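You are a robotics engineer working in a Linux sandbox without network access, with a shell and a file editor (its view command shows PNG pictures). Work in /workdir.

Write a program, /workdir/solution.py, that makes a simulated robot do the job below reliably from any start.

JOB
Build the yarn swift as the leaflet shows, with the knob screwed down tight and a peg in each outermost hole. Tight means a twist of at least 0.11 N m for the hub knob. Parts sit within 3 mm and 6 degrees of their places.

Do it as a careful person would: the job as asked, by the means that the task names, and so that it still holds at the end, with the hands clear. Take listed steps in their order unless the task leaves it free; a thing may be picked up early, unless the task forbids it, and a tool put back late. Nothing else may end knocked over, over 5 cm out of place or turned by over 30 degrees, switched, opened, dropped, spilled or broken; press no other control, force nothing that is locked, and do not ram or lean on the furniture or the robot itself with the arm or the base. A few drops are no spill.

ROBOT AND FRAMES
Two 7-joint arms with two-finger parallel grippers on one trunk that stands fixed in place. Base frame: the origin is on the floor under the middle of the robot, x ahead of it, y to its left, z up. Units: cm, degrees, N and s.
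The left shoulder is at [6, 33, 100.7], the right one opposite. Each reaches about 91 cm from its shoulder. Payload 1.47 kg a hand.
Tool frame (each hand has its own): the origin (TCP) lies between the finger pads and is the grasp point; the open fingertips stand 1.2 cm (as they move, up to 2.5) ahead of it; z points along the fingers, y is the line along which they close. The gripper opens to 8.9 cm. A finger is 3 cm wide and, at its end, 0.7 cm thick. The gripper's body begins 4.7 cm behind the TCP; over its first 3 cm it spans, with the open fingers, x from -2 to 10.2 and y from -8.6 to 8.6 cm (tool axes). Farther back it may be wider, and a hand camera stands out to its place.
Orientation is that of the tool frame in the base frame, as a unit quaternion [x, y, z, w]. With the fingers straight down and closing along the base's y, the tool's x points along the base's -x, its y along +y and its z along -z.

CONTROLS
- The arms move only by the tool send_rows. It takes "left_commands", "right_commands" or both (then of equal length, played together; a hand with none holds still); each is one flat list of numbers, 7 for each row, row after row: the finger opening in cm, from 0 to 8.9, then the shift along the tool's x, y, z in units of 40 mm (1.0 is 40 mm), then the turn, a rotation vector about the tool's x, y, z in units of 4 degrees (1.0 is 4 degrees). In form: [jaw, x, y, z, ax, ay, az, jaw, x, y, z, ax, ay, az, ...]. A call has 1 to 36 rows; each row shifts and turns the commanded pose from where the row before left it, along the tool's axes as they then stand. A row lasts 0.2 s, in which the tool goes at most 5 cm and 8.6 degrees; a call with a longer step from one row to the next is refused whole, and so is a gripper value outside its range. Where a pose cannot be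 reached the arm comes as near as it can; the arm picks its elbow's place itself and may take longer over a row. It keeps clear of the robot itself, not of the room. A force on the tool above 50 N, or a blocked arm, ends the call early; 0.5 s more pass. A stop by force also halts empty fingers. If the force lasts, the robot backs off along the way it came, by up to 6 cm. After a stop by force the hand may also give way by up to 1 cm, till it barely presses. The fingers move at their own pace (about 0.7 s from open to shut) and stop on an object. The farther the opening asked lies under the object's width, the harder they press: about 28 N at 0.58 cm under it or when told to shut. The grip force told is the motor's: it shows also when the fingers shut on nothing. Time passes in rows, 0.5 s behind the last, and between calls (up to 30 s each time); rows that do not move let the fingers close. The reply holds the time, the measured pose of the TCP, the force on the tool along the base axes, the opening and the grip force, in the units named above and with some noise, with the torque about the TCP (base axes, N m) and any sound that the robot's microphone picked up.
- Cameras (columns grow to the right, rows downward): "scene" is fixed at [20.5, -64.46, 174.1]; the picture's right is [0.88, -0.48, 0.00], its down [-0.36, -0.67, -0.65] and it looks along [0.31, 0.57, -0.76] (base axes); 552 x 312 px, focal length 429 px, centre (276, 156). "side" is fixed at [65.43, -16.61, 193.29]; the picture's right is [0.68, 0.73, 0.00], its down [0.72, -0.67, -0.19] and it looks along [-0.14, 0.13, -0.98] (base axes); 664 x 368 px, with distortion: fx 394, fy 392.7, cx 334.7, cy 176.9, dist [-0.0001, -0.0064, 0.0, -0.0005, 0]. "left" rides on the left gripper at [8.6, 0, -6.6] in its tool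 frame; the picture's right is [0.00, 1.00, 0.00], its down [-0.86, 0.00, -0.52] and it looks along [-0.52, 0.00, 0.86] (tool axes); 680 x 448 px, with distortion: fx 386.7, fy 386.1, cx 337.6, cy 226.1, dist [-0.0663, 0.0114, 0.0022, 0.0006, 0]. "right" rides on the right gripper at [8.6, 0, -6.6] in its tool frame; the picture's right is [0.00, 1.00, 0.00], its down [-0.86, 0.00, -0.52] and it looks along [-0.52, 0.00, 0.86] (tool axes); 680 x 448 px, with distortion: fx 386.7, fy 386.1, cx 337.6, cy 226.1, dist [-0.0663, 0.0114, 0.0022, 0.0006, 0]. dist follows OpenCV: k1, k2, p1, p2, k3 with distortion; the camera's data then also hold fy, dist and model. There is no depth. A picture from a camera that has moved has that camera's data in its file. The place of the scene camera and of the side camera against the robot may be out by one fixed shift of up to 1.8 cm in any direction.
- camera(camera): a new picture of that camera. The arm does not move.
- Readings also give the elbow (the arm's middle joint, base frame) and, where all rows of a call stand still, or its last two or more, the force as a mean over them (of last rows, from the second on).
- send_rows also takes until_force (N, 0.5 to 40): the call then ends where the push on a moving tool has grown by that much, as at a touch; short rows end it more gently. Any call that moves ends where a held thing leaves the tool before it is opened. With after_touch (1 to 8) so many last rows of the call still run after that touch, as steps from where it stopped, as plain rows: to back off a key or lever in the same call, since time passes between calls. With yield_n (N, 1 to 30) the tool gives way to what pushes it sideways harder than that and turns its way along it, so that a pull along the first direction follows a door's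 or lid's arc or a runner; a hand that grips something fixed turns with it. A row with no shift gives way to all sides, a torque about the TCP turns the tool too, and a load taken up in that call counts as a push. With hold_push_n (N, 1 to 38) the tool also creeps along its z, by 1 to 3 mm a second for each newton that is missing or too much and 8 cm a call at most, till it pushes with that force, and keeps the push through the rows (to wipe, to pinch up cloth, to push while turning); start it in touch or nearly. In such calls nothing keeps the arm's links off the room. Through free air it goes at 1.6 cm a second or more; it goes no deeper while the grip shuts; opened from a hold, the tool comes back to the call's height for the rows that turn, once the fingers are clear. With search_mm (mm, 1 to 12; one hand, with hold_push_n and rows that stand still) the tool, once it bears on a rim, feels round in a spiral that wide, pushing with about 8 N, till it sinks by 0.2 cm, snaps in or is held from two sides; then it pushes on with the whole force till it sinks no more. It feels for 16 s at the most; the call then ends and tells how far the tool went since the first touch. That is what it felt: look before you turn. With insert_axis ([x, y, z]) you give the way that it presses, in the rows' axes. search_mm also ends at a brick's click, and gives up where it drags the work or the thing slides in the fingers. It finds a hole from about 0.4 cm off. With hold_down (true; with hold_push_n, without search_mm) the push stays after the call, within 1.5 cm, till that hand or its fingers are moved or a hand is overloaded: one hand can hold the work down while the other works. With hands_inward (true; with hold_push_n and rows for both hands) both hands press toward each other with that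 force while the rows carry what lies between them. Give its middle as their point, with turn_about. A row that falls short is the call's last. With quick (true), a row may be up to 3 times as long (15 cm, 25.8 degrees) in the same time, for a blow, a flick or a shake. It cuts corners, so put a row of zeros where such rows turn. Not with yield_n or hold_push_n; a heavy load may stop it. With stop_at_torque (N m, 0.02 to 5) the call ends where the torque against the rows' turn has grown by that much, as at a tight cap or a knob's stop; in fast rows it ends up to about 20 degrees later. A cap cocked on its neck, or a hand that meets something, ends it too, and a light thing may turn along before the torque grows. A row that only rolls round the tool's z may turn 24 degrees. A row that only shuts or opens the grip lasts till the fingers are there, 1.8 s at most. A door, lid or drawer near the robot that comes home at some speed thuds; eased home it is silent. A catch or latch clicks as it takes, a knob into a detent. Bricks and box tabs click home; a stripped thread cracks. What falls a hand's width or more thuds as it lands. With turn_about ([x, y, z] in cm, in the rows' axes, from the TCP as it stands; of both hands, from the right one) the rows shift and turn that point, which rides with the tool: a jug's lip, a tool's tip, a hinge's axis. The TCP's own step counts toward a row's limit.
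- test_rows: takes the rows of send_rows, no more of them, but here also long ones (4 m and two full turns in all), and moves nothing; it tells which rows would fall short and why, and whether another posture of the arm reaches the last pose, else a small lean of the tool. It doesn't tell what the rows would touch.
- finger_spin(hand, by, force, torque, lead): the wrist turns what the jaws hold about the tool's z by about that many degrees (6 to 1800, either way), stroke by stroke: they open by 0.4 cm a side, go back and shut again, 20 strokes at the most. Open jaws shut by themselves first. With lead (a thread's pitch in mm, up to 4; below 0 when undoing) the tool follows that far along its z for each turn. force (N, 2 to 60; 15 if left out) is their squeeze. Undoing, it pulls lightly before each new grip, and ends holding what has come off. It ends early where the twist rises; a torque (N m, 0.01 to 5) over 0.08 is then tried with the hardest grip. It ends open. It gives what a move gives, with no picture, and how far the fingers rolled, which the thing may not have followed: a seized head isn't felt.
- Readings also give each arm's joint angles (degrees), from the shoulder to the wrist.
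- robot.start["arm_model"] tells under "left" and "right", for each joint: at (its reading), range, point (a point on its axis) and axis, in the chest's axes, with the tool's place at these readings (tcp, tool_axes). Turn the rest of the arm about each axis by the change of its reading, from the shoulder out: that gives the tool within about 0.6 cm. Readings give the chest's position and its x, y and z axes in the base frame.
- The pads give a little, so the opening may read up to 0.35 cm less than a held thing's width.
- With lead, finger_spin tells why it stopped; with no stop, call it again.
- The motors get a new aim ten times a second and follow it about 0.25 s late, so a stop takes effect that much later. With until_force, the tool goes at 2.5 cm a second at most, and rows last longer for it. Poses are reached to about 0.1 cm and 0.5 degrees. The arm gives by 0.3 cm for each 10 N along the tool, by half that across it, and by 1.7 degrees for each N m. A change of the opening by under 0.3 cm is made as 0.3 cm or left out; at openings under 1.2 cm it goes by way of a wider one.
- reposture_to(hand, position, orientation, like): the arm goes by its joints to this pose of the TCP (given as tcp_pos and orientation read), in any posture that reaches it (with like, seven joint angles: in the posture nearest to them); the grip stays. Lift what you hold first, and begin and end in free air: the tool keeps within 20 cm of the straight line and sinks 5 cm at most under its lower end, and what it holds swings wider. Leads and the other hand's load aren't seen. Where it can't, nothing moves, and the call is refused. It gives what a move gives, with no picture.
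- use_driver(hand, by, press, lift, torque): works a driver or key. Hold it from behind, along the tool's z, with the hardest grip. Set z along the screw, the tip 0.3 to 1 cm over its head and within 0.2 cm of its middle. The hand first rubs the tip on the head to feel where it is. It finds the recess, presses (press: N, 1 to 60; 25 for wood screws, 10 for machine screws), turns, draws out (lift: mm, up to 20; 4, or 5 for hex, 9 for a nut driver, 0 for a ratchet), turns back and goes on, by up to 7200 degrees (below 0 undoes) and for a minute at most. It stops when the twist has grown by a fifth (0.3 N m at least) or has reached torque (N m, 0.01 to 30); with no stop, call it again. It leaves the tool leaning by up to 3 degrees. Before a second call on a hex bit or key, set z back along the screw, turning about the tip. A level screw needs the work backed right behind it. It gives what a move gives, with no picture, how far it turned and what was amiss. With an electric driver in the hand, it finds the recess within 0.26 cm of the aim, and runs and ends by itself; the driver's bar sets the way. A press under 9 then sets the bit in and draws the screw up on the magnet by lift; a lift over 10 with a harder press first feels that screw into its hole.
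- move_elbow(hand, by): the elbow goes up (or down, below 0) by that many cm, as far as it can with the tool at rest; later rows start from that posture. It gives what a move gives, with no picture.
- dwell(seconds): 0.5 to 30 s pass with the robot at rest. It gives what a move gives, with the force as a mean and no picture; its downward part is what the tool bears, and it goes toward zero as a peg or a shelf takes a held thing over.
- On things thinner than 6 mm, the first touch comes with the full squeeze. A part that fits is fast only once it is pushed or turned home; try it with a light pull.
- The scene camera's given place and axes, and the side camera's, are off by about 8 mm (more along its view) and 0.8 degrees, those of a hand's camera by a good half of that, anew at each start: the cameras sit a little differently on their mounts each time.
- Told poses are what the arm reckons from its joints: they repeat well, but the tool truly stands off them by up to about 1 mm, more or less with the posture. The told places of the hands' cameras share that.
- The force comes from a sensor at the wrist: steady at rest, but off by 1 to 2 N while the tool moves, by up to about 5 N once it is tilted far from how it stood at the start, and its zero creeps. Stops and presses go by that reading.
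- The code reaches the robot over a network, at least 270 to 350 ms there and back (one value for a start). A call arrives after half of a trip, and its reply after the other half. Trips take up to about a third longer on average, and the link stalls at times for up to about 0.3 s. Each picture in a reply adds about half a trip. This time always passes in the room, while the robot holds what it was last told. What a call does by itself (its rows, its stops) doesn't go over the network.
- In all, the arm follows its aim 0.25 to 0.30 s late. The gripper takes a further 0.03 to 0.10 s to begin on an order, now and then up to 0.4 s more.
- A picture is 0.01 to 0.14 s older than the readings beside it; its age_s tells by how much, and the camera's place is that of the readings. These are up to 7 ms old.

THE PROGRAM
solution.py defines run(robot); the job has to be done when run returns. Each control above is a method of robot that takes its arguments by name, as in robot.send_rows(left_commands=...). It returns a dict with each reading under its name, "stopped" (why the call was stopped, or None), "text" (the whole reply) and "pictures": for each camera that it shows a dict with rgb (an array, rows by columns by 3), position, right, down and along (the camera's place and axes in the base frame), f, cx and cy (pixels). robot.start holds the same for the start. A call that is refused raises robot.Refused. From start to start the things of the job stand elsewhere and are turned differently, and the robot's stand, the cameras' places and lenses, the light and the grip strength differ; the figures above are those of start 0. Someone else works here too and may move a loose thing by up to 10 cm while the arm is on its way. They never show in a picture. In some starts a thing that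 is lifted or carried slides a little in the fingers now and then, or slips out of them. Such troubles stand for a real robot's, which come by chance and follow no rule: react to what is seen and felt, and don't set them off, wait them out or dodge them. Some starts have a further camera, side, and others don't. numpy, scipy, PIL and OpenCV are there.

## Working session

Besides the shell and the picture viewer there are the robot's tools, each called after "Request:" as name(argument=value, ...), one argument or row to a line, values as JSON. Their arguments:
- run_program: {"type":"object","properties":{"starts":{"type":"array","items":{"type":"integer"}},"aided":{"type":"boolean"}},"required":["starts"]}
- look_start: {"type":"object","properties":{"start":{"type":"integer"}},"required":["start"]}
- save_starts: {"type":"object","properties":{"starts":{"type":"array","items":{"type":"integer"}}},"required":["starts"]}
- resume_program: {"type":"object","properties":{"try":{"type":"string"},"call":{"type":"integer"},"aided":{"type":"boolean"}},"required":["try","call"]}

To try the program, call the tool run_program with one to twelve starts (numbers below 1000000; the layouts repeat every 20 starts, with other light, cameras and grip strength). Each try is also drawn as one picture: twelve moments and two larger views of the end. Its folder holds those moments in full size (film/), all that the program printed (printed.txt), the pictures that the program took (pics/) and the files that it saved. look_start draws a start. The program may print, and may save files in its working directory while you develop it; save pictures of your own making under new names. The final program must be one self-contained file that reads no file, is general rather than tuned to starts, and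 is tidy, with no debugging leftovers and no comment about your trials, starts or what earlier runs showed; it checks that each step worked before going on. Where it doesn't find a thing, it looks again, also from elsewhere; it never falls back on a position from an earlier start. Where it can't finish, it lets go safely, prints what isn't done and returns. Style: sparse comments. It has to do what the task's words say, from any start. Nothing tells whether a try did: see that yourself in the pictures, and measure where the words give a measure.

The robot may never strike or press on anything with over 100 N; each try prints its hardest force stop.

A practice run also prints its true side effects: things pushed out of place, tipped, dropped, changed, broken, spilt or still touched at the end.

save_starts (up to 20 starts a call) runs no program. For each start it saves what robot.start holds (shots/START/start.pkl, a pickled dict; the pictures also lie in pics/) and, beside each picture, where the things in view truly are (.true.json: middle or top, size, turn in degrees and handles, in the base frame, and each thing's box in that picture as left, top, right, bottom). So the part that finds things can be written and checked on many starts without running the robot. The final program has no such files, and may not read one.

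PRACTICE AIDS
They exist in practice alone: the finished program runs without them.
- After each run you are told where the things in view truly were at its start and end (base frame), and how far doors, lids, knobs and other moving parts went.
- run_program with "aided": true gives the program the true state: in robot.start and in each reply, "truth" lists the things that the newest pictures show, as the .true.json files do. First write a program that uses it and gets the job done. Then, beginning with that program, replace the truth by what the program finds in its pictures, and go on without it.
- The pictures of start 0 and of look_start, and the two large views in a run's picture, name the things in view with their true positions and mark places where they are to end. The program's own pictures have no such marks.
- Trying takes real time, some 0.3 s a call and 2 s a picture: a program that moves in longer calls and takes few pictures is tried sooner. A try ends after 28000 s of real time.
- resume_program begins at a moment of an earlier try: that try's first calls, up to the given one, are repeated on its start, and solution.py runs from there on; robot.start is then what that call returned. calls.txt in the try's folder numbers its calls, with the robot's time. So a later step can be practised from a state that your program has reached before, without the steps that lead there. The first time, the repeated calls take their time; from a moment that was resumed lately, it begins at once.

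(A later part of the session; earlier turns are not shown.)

```bash
cd /workdir; mkdir -p v; cat > /tmp/mont.py <<'E'
import pickle,cv2,numpy as np
D=[pickle.load(open(f'shots/{s}/start.pkl','rb')) for s in range(20)]
for cam in ['scene','side','left']:
    ims=[]
    for s,d in enumerate(D):
        im=d['pictures'][cam]['rgb'][:,:,::-1].copy()
        print(s,cam,im.shape,d['pictures'][cam]['position'],d['pictures'][cam]['f'])
        im=cv2.resize(im,(480,280),interpolation=cv2.INTER_AREA)
        cv2.putText(im,str(s),(5,20),0,0.7,(0,0,255),2)
        ims.append(im)
    cv2.imwrite(f'v/m_{cam}.jpg',np.vstack([np.hstack(ims[i*4:i*4+4]) for i in range(5)]))
E
python3 /tmp/mont.py | grep -v left
```

```text
0 scene (312, 552, 3) [ 20.5  -64.46 174.1 ] 428.6
1 scene (312, 552, 3) [ -1.66 -22.85 159.53] 353.6
2 scene (312, 552, 3) [ 28.98 -70.65 140.43] 428.6
3 scene (312, 552, 3) [ 96.76  59.64 187.15] 424.0
4 scene (312, 552, 3) [  1.93 -90.53 213.78] 428.6
5 scene (312, 552, 3) [ 71.81 -43.34 161.33] 315.7
6 scene (312, 552, 3) [ 35.69 -67.71 150.6 ] 375.1
7 scene (312, 552, 3) [ 14.47  80.06 136.87] 330.0
8 scene (312, 552, 3) [ 24.1  -66.76 173.09] 427.7
9 scene (312, 552, 3) [ 15.35 -56.92 136.62] 363.8
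10 scene (312, 552, 3) [ 20.59  78.58 134.96] 335.5
11 scene (312, 552, 3) [ 26.08  80.46 145.38] 385.3
12 scene (312, 552, 3) [ 34.05 -77.95 140.2 ] 403.5
13 scene (312, 552, 3) [  3.75 -38.67 157.6 ] 321.4
14 scene (312, 552, 3) [ 14.59 -86.13 162.65] 428.6
15 scene (312, 552, 3) [ 28.61 -64.39 142.96] 423.9
16 scene (312, 552, 3) [ 41.09  79.35 144.78] 312.9
17 scene (312, 552, 3) [ 88.71  18.91 164.54] 326.4
18 scene (312, 552, 3) [  8.48  82.94 135.54] 355.5
19 scene (312, 552, 3) [ 76.25 -53.5  156.45] 317.8
0 side (368, 664, 3) [ 65.43 -16.61 193.29] 394.0
1 side (368, 664, 3) [ -7.22  24.96 206.47] 509.8
2 side (368, 664, 3) [ 19.44  16.19 177.63] 436.8
3 side (368, 664, 3) [ 20.55  28.59 176.8 ] 374.8
4 side (368, 664, 3) [ 35.75 -14.6  178.32] 306.2
5 side (368, 664, 3) [  5.7   -5.28 175.26] 477.6
6 side (368, 664, 3) [ 55.04  19.19 177.88] 328.5
7 side (368, 664, 3) [ 57.47  36.36 176.63] 329.5
8 side (368, 664, 3) [ 25.25 -11.04 191.99] 413.4
9 side (368, 664, 3) [ 69.31  15.81 173.72] 467.3
10 side (368, 664, 3) [ 32.19  24.53 177.49] 353.0
11 side (368, 664, 3) [ 11.7   15.23 177.7 ] 446.4
12 side (368, 664, 3) [ 29.17  10.38 177.61] 371.9
13 side (368, 664, 3) [ 54.22  17.6  177.7 ] 335.9
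14 side (368, 664, 3) [ 10.4   12.15 179.12] 446.1
15 side (368, 664, 3) [ 32.73   4.88 180.35] 457.0
16 side (368, 664, 3) [ 56.03  24.45 180.3 ] 340.6
17 side (368, 664, 3) [ 24.75  21.49 177.1 ] 406.3
18 side (368, 664, 3) [ 50.87  17.32 180.6 ] 386.3
19 side (368, 664, 3) [ 32.91   9.94 181.36] 377.7
```

View /workdir/v/m_scene.jpg

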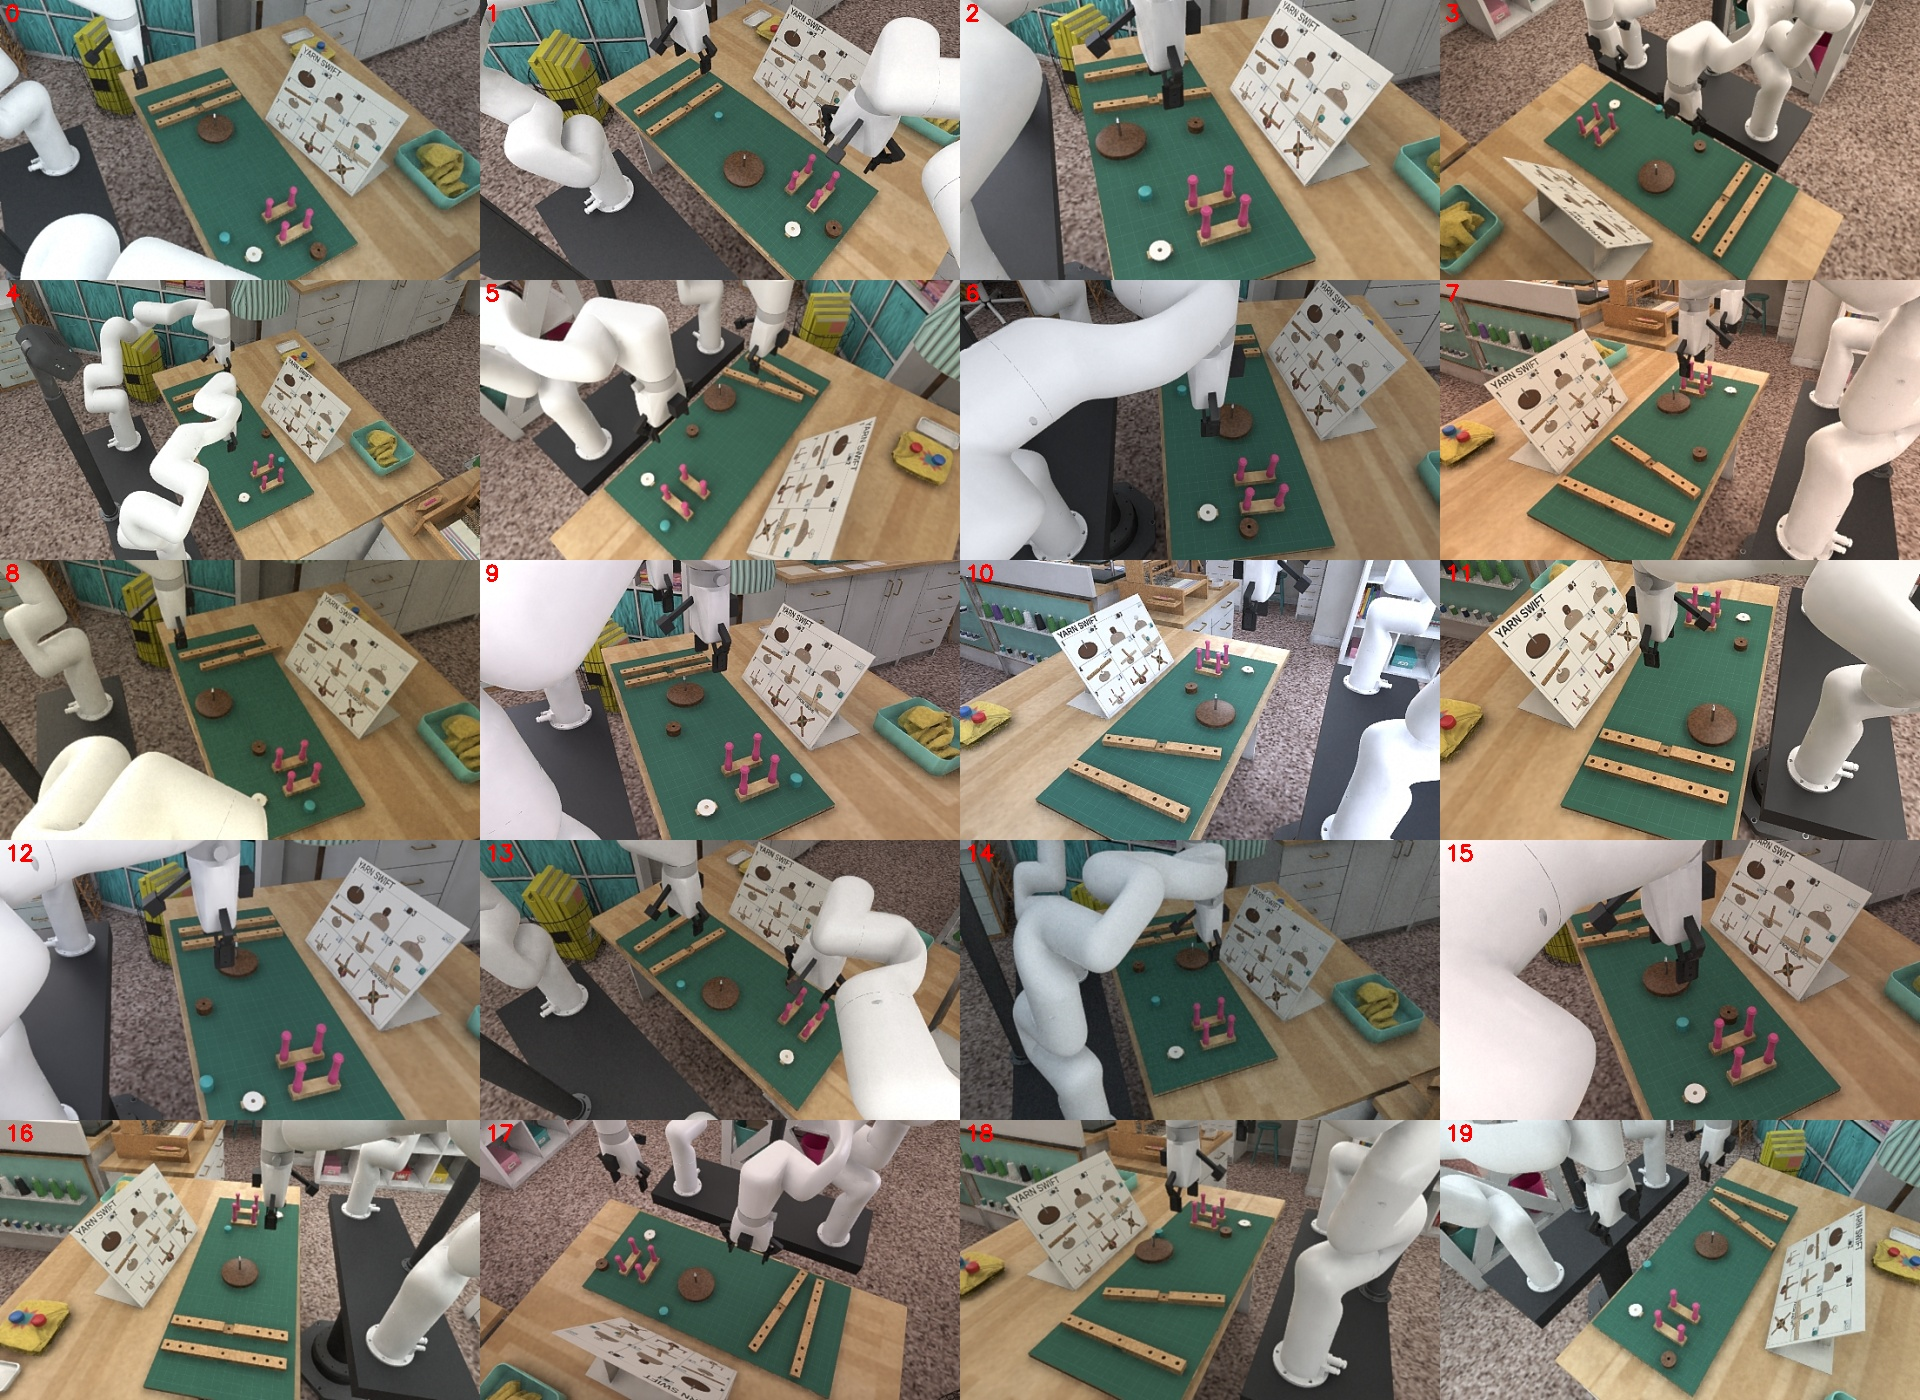

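```bash
cd /workdir; mkdir -p dev; cat > dev/base.py <<'E'
import numpy as np, cv2, pickle
from scipy.spatial.transform import Rotation as Rot

DOWN = np.diag([-1.0, 1.0, -1.0])
def rz(d): return Rot.from_euler('z', d, degrees=True).as_matrix()
def ry(d): return Rot.from_euler('y', d, degrees=True).as_matrix()
def rx(d): return Rot.from_euler('x', d, degrees=True).as_matrix()
def down(yaw=0, pitch=0): return rz(yaw) @ ry(-pitch) @ DOWN

class Bot:
    def __init__(s, robot):
        s.r = robot; s.last = robot.start; s.jaw = {'left': 8.9, 'right': 8.9}; s.n = 0
    def pose(s, h):
        return np.array(s.last[h + '_tcp_pos'], float), Rot.from_quat(s.last[h + '_orientation']).as_matrix()
    def rows(s, h, way, jaw=None, step=4.5, turn=8.0):
        p, R = s.pose(h); out = []
        if jaw is None: jaw = s.jaw[h]
        for q, Q in way:
            q = np.array(q, float)
            rv = Rot.from_matrix(R.T @ Q).as_rotvec()
            n = max(1, int(np.ceil(max(np.linalg.norm(q - p) / step, np.degrees(np.linalg.norm(rv)) / turn))))
            d = (q - p) / n; dR = Rot.from_rotvec(rv / n).as_matrix()
            for i in range(n):
                out.append([jaw, *(R.T @ d / 4), *(np.degrees(rv / n) / 4)])
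                R = R @ dR
            p, R = q, Q
        return out
    def send(s, h, rows, **kw):
        for i in range(0, len(rows), 36):
            s.last = s.r.send_rows(**{h + '_commands': [float(v) for r in rows[i:i + 36] for v in r]}, **kw)
            s.jaw[h] = rows[min(i + 35, len(rows) - 1)][0]
            if s.last['stopped']: print('STOP', s.last['stopped']); break
        return s.last
    def go(s, h, q, Q=None, jaw=None, step=4.5, turn=8.0, **kw):
        if Q is None: Q = s.pose(h)[1]
        return s.send(h, s.rows(h, [(q, Q)], jaw, step, turn), **kw)
    def grip(s, h, jaw, n=1):
        return s.send(h, [[jaw, 0, 0, 0, 0, 0, 0]] * n)
    def shot(s, cam, name=None):
        r = s.r.camera(camera=cam); pic = r['pictures'][cam]
        s.n += 1
        pickle.dump(r, open(f'shot_{s.n:02d}_{name or cam}.pkl', 'wb'))
        return pic
E
cat dev/base.py > solution.py; cat >> solution.py <<'E'

def run(robot):
    b = Bot(robot)
    T = robot.start['truth']
    print(T)
    r = b.go('left', [40, 40, 110], down(0))
    print(r['text']); print(r.keys(), r['pictures'].keys())
    r = b.go('right', [52, -3, 108], down(0, 25)); b.shot('right')
    r = b.go('right', [62, -12, 100], down(0, 25)); b.shot('right')
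    r = b.go('right', [62, 6, 100], down(0, 25)); b.shot('right')
    r = b.go('right', [60, 6, 92], down(0, 25)); b.shot('right')
    r = b.go('right', [60, -12, 92], down(0, 25)); r=b.r.camera(camera='right')
    print(r['text']); print(r.keys())
E
```

```text
(no output)
```

Request:
run_program(
  starts=[2],
  aided=true,
)

```text
start 2: the program ran to its end; ended at 14 s after 11 calls; force stops 0; side effects: none; picture: runs/002_start2/film.png
truly, at the start (base frame, cm): swift foot middle [34.2, 3.3, 79.5], turned -32.0 degrees; hub spacer middle [54.2, 2.7, 76.4], turned -136.0 degrees; slip washer middle [35.8, -30.3, 76.3], turned 90.0 degrees; swift arm middle [46.2, 17.8, 76.2], turned 175.0 degrees; swift arm middle [45.4, 35.8, 76.2], turned -180.0 degrees; skein peg middle [45.2, -22.2, 80.1], turned 90.0 degrees; skein peg middle [53.2, -22.1, 80.1], turned 90.0 degrees; skein peg middle [45.3, -30.2, 80.1], turned 90.0 degrees; skein peg middle [53.3, -30.1, 80.1], turned 90.0 degrees; hub knob middle [36.2, -15.6, 76.5], turned -53.0 degrees; swift project board middle [45.1, 2.8, 75.4], turned -90.0 degrees; yarn swift leaflet middle [81.0, -2.5, 87.3], turned -88.0 degrees
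truly, at the end (base frame, cm): swift foot middle [34.2, 3.3, 79.5], turned -32.0 degrees; hub spacer middle [54.2, 2.7, 76.4], turned -136.0 degrees; slip washer middle [35.8, -30.3, 76.3], turned 90.0 degrees; swift arm middle [46.2, 17.8, 76.2], turned 175.0 degrees; swift arm middle [45.4, 35.8, 76.2], turned -180.0 degrees; skein peg middle [45.2, -22.2, 80.1], turned 90.0 degrees; skein peg middle [53.2, -22.1, 80.1], turned 90.0 degrees; skein peg middle [45.3, -30.2, 80.1], turned 90.0 degrees; skein peg middle [53.3, -30.1, 80.1], turned 90.0 degrees; hub knob middle [36.2, -15.6, 76.5], turned -53.0 degrees; yarn swift leaflet middle [81.0, -2.5, 87.3], turned -88.0 degrees; swift project board middle [45.1, 2.8, 75.4], turned -90.0 degrees
{'name': 'swift arm', 'centre': [46.2, 17.8, 76.2], 'size': [34.0, 2.8, 1.8], 'yaw': 175.0, 'tilt': 0, 'foot_top_z': [75.3, 77.1]}, {'name': 'swift arm', 'centre': [45.4, 35.8, 76.2], 'size': [34.0, 2.8, 1.8], 'yaw': -180.0, 'tilt': 180, 'foot_top_z': [75.3, 77.1]}, {'name': 'skein peg', 'centre': [45.2, -22.2, 80.1], 'size': [2.2, 2.2, 9.5], 'yaw': 90.0, 'tilt': 0, 'foot_top_z': [75.4, 84.9]}, {'name': 'skein peg', 'centre': [53.2, -22.1, 80.1], 'size': [2.2, 2.2, 9.5], 'yaw': 90.0, 'tilt': 0, 'foot_top_z': [75.4, 84.9]}, {'name': 'skein peg', 'centre': [45.3, -30.2, 80.1], 'size': [2.2, 2.2, 9.5], 'yaw': 90.0, 'tilt': 0, 'foot_top_z': [75.4, 84.9]}, {'name': 'skein peg', 'centre': [53.3, -30.1, 80.1], 'size': [2.2, 2.2, 9.5], 'yaw': 90.0, 'tilt': 0, 'foot_top_z': [75.4, 84.9]}, {'name': 'hub knob', 'centre': [36.2, -15.6, 76.5], 'size': [3.0, 3.0, 2.5], 'yaw': -53.0, 'tilt': 0, 'foot_top_z': [75.3, 77.8]}, {'name': 'swift project board', 'centre': [45.1, 2.8, 75.4], 'size': [88.0, 38.0, 2.9], 'yaw': -90.0, 'tilt': 0, 'foot_top_z':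 [74.0, 76.9]}, {'name': 'yarn swift leaflet', 'centre': [81.0, -2.5, 87.3], 'size': [42.0, 19.3, 26.5], 'yaw': -88.0, 'tilt': 0, 'foot_top_z': [74.0, 100.5]}]
clock: 2.2
left_tcp_pos: [39.99, 40.02, 109.97]
left_orientation: [0.0, 1.0, -0.002, 0.001]
left_force: [0.3, -0.5, -0.2]
left_wrist_torque: [0.05, 0.03, -0.01]
left_opening: 8.88
left_grasp_force: 0.0
left_joint angles: [32.4, -31.2, -32.0, 118.7, -15.7, 88.4, -175.3]
left_elbow: [-2.11, 41.4, 128.1]
right_tcp_pos: [40.98, -21.59, 107.13]
right_orientation: [0.0, 1.0, 0.001, 0.001]
right_force: [-0.1, -0.2, -0.2]
right_wrist_torque: [0.02, -0.02, 0.0]
right_opening: 8.88
right_grasp_force: 0.1
right_joint angles: [89.0, -41.0, -49.7, 119.3, -30.0, 90.0, -132.7]
right_elbow: [9.7, -49.69, 125.02]
left joints allow a turn about the tool's z of: [60.0, -360.0]
chest position: [0.01, -0.01, 100.69]
chest axes: [[1.0, 0.0, 0.0], [0.0, 1.0, 0.0001], [0.0, -0.0001, 1.0]]
dict_keys(['stopped', 'text', 'clock', 'left_tcp_pos', 'left_orientation', 'left_force', 'left_wrist_torque', 'left_opening', 'left_grasp_force', 'left_joint angles', 'left_elbow', 'right_tcp_pos', 'right_orientation', 'right_force', 'right_wrist_torque', 'right_opening', 'right_grasp_force', 'right_joint angles', 'right_elbow', "left joints allow a turn about the tool's z of", 'chest position', 'chest axes', 'truth', 'pictures']) dict_keys([])
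taken
dict_keys(['stopped', 'text', 'taken', 'truth', 'pictures'])
```

```bash
cd /workdir; ls -R runs | head -60; cat runs/002_start2/calls.txt
```

```text
runs:
002_start2

runs/002_start2:
calls.txt
film
film.png
pics
printed.txt
shot_01_right.pkl
shot_02_right.pkl
shot_03_right.pkl
shot_04_right.pkl
solution.py

runs/002_start2/film:
00_0s.png
01_0s.png
02_6s.png
03_6s.png
04_6s.png
05_6s.png
06_14s.png
07_14s.png
08_14s.png
09_14s.png
10_14s.png
11_14s.png

runs/002_start2/pics:
000_left.json
000_left.png
000_right.json
000_right.png
000_scene.json
000_scene.png
000_side.json
000_side.png
003_right.json
003_right.png
006_right.json
006_right.png
008_right.json
008_right.png
010_right.json
010_right.png
013_right.json
013_right.png
1 2.2 s send_rows
2 4.0 s send_rows
3 4.4 s camera
4 6.2 s send_rows
5 6.5 s camera
6 8.4 s send_rows
7 8.8 s camera
8 10.4 s send_rows
9 10.8 s camera
10 13.5 s send_rows
11 13.9 s camera
```

View /workdir/runs/002_start2/pics/003_right.png

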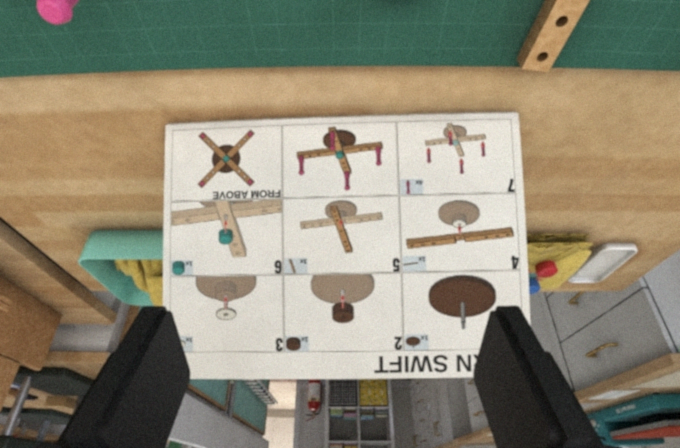

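View /workdir/runs/002_start2/film.png

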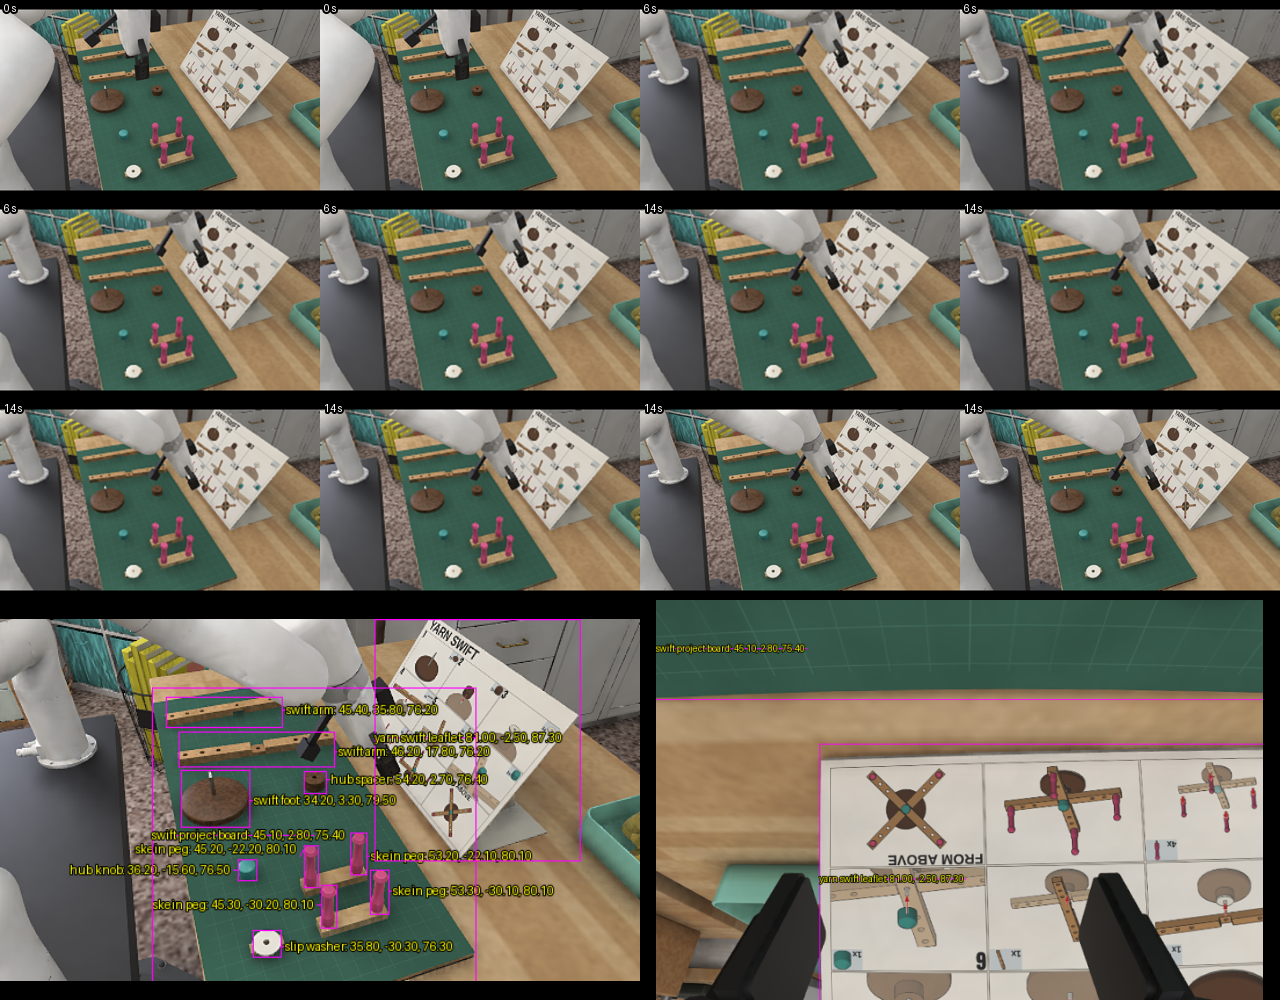

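```bash
cd /workdir; python3 -c "
import cv2,numpy as np
ims=[cv2.resize(cv2.rotate(cv2.imread(f'runs/002_start2/pics/{n}_right.png'),cv2.ROTATE_180),None,fx=1.4,fy=1.4,interpolation=cv2.INTER_CUBIC) for n in ['008','006','010','013']]
cv2.imwrite('v/leaf.jpg',np.vstack([np.hstack(ims[:2]),np.hstack(ims[2:])]))
"
```

```text
(no output)
```

View /workdir/v/leaf.jpg

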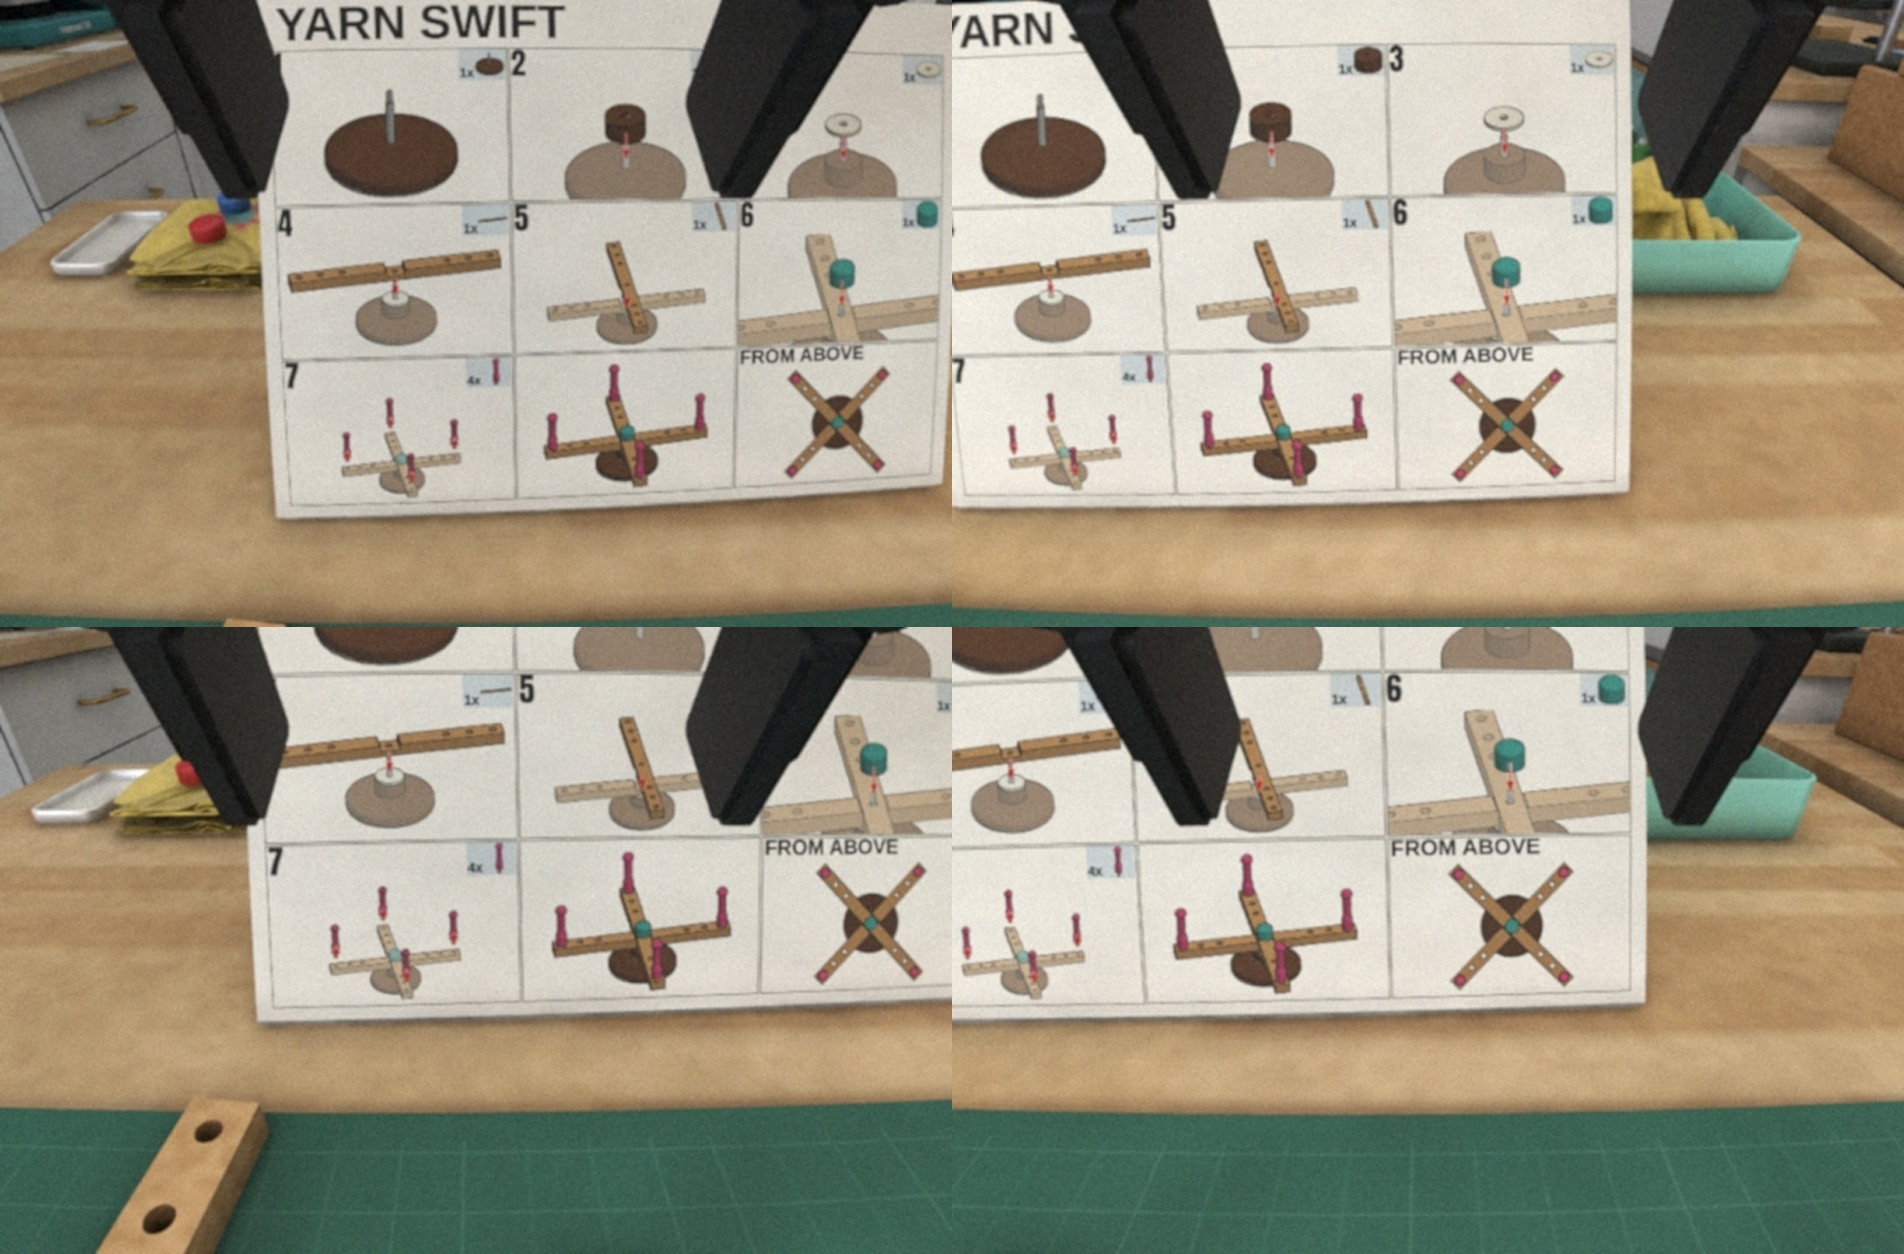

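```bash
cd /workdir
cat dev/base.py > solution.py; cat >> solution.py <<'E'

def run(robot):
    b = Bot(robot)
    def rep(h): print(h, b.last[h+'_tcp_pos'], b.last[h+'_joint angles'], b.last[h+'_elbow'])
    b.go('left', [40, 45, 105], down(-90)); rep('left')
    b.go('right', [35.8, -30.3, 100], down(0)); rep('right')
    b.go('right', [35.8, -30.3, 82], down(0)); b.shot('right','washer'); rep('right')
    b.go('right', [36.2, -15.6, 83], down(0)); b.shot('right','knob'); rep('right')
    b.go('right', [34.2, 3.3, 89], down(0)); b.shot('right','foot'); rep('right')
    b.go('right', [54.2, 2.7, 89], down(0))
    b.go('right', [54.2, 2.7, 82], down(0)); b.shot('right','spacer'); rep('right')
    b.go('right', [54.2, 2.7, 95], down(0))
    b.go('right', [46, -26, 95], down(0)); b.shot('right','pegs'); rep('right')
    b.go('right', [36, -26, 86], down(0,20)); b.shot('right','pegs_side'); rep('right')
    b.go('right', [27, -30, 82], down(0,30)); b.shot('right','washer_side'); rep('right')
    b.go('right', [29, -15, 82], down(0,30)); b.shot('right','knob_side'); rep('right')
    b.go('right', [27, 3, 87], down(0,30)); b.shot('right','foot_side'); rep('right')
    b.go('right', [35, -30, 105], down(0)); rep('right')
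    b.go('left', [46.2, 17.8, 85], down(-90)); b.shot('left','armA'); rep('left')
    b.go('left', [46.2, 17.8, 98], down(-90)); b.shot('left','armA2'); rep('left')
    b.go('left', [45.4, 35.8, 85], down(-90)); b.shot('left','armB'); rep('left')
    b.go('left', [32, 35.8, 83], down(-90)); b.shot('left','armBend'); rep('left')
    b.go('left', [34.2, 3.3, 92], down(-90)); b.shot('left','foot'); rep('left')
    b.go('left', [34.2, 3.3, 92], down(-180)); b.shot('left','foot'); rep('left')
E
```

```text
(no output)
```

Request:
run_program(
  starts=[2],
  aided=true,
)

```text
start 2: the program ran to its end; ended at 45 s after 35 calls; force stops 0; side effects: none; picture: runs/003_start2/film.png
truly, at the start (base frame, cm): swift foot middle [34.2, 3.3, 79.5], turned -32.0 degrees; hub spacer middle [54.2, 2.7, 76.4], turned -136.0 degrees; slip washer middle [35.8, -30.3, 76.3], turned 90.0 degrees; swift arm middle [46.2, 17.8, 76.2], turned 175.0 degrees; swift arm middle [45.4, 35.8, 76.2], turned -180.0 degrees; skein peg middle [45.2, -22.2, 80.1], turned 90.0 degrees; skein peg middle [53.2, -22.1, 80.1], turned 90.0 degrees; skein peg middle [45.3, -30.2, 80.1], turned 90.0 degrees; skein peg middle [53.3, -30.1, 80.1], turned 90.0 degrees; hub knob middle [36.2, -15.6, 76.5], turned -53.0 degrees; swift project board middle [45.1, 2.8, 75.4], turned -90.0 degrees; yarn swift leaflet middle [81.0, -2.5, 87.3], turned -88.0 degrees
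truly, at the end (base frame, cm): swift foot middle [34.2, 3.3, 79.5], turned -32.0 degrees; hub spacer middle [54.2, 2.7, 76.4], turned -136.0 degrees; slip washer middle [35.8, -30.3, 76.3], turned 90.0 degrees; swift arm middle [46.2, 17.8, 76.2], turned 175.0 degrees; swift arm middle [45.4, 35.8, 76.2], turned -180.0 degrees; skein peg middle [45.2, -22.2, 80.1], turned 90.0 degrees; skein peg middle [53.2, -22.1, 80.1], turned 90.0 degrees; skein peg middle [45.3, -30.2, 80.1], turned 90.0 degrees; skein peg middle [53.3, -30.1, 80.1], turned 90.0 degrees; hub knob middle [36.2, -15.6, 76.5], turned -53.0 degrees; swift project board middle [45.1, 2.8, 75.4], turned -90.0 degrees
left [41.22, 36.45, 104.41] [134.4, -106.8, -23.9, 116.4, -71.8, 155.8, -175.3] [28.09, 52.5, 96.8]
right [35.75, -30.29, 99.99] [72.9, -59.8, -46.3, 139.8, -38.7, 89.9, -134.9] [2.71, -56.6, 118.6]
right [35.67, -30.4, 82.03] [75.3, -54.4, -74.7, 156.9, -61.3, 63.6, -130.0] [4.99, -56.61, 118.89]
right [36.29, -15.55, 83.0] [108.4, -42.4, -79.2, 148.0, -53.4, 56.2, -110.2] [16.9, -49.43, 122.99]
right [34.33, 3.21, 89.1] [152.2, -33.2, -92.7, 123.7, -38.3, 60.9, -99.6] [22.79, -35.9, 125.09]
right [54.13, 2.69, 82.02] [171.8, -54.2, -118.2, 91.3, -51.2, 66.7, -114.4] [31.61, -32.01, 115.8]
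right [46.05, -25.97, 95.04] [92.7, -42.2, -69.6, 128.7, -40.8, 73.5, -136.9] [11.82, -51.1, 123.62]
right [35.89, -26.02, 86.07] [63.7, -55.9, -56.3, 168.7, -71.5, 52.5, -115.5] [-0.1, -55.18, 119.51]
right [32.09, -27.68, 84.23] [47.8, -66.5, -54.9, 180.9, -78.5, 51.9, -119.2] [-8.1, -54.91, 115.12]
right [29.09, -15.18, 82.06] [90.7, -40.8, -51.3, 173.1, -86.4, 49.3, -68.4] [10.3, -49.6, 125.0]
right [26.81, 3.14, 86.89] [120.0, -7.6, -49.0, 143.6, -52.7, 44.3, -69.6] [9.71, -31.39, 130.19]
right [35.08, -30.15, 104.98] [87.4, -69.5, -43.3, 131.5, -42.0, 105.6, -125.1] [8.39, -59.29, 114.49]
left [41.47, 35.7, 103.63] [135.7, -108.3, -24.0, 117.4, -73.0, 156.1, -175.6] [28.52, 51.9, 96.1]
left [41.67, 34.75, 103.31] [137.6, -109.0, -23.9, 117.8, -73.8, 156.4, -175.4] [28.99, 51.19, 95.69]
left [41.67, 34.77, 103.31] [137.6, -109.0, -23.9, 117.7, -73.8, 156.4, -175.5] [28.99, 51.19, 95.69]
left [41.67, 34.77, 103.31] [137.6, -109.0, -23.9, 117.7, -73.8, 156.4, -175.5] [28.99, 51.19, 95.69]
left [34.18, 3.23, 91.99] [154.0, -95.3, -62.2, 126.0, -77.1, 115.5, -168.2] [34.5, 41.69, 100.39]
left [34.16, 3.25, 92.04] [164.5, -111.6, -51.6, 125.7, -86.7, 132.8, -175.4] [34.49, 36.62, 92.89]
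```

```bash
cd /workdir; cat > dev/sheet.py <<'E'
import sys,pickle,cv2,numpy as np,glob,os
def load(f):
    if f.endswith('.pkl'):
        r=pickle.load(open(f,'rb')); p=list(r['pictures'].values())[0] if 'pictures' in r else r
        return p['rgb'][:,:,::-1].copy()
    return cv2.imread(f)
out,cols,scale=sys.argv[1],int(sys.argv[2]),float(sys.argv[3])
ims=[]
for f in sys.argv[4:]:
    im=load(f); im=cv2.resize(im,(int(680*scale),int(448*scale)),interpolation=cv2.INTER_AREA if scale<1 else cv2.INTER_CUBIC)
    cv2.putText(im,os.path.basename(f)[:-4],(3,14),0,0.5,(0,0,255),1); ims.append(im)
while len(ims)%cols: ims.append(ims[0]*0)
cv2.imwrite(out,np.vstack([np.hstack(ims[i:i+cols]) for i in range(0,len(ims),cols)]))
E
python3 dev/sheet.py v/a.jpg 3 1 runs/003_start2/shot_0[1-9]*
```

```text
(no output)
```

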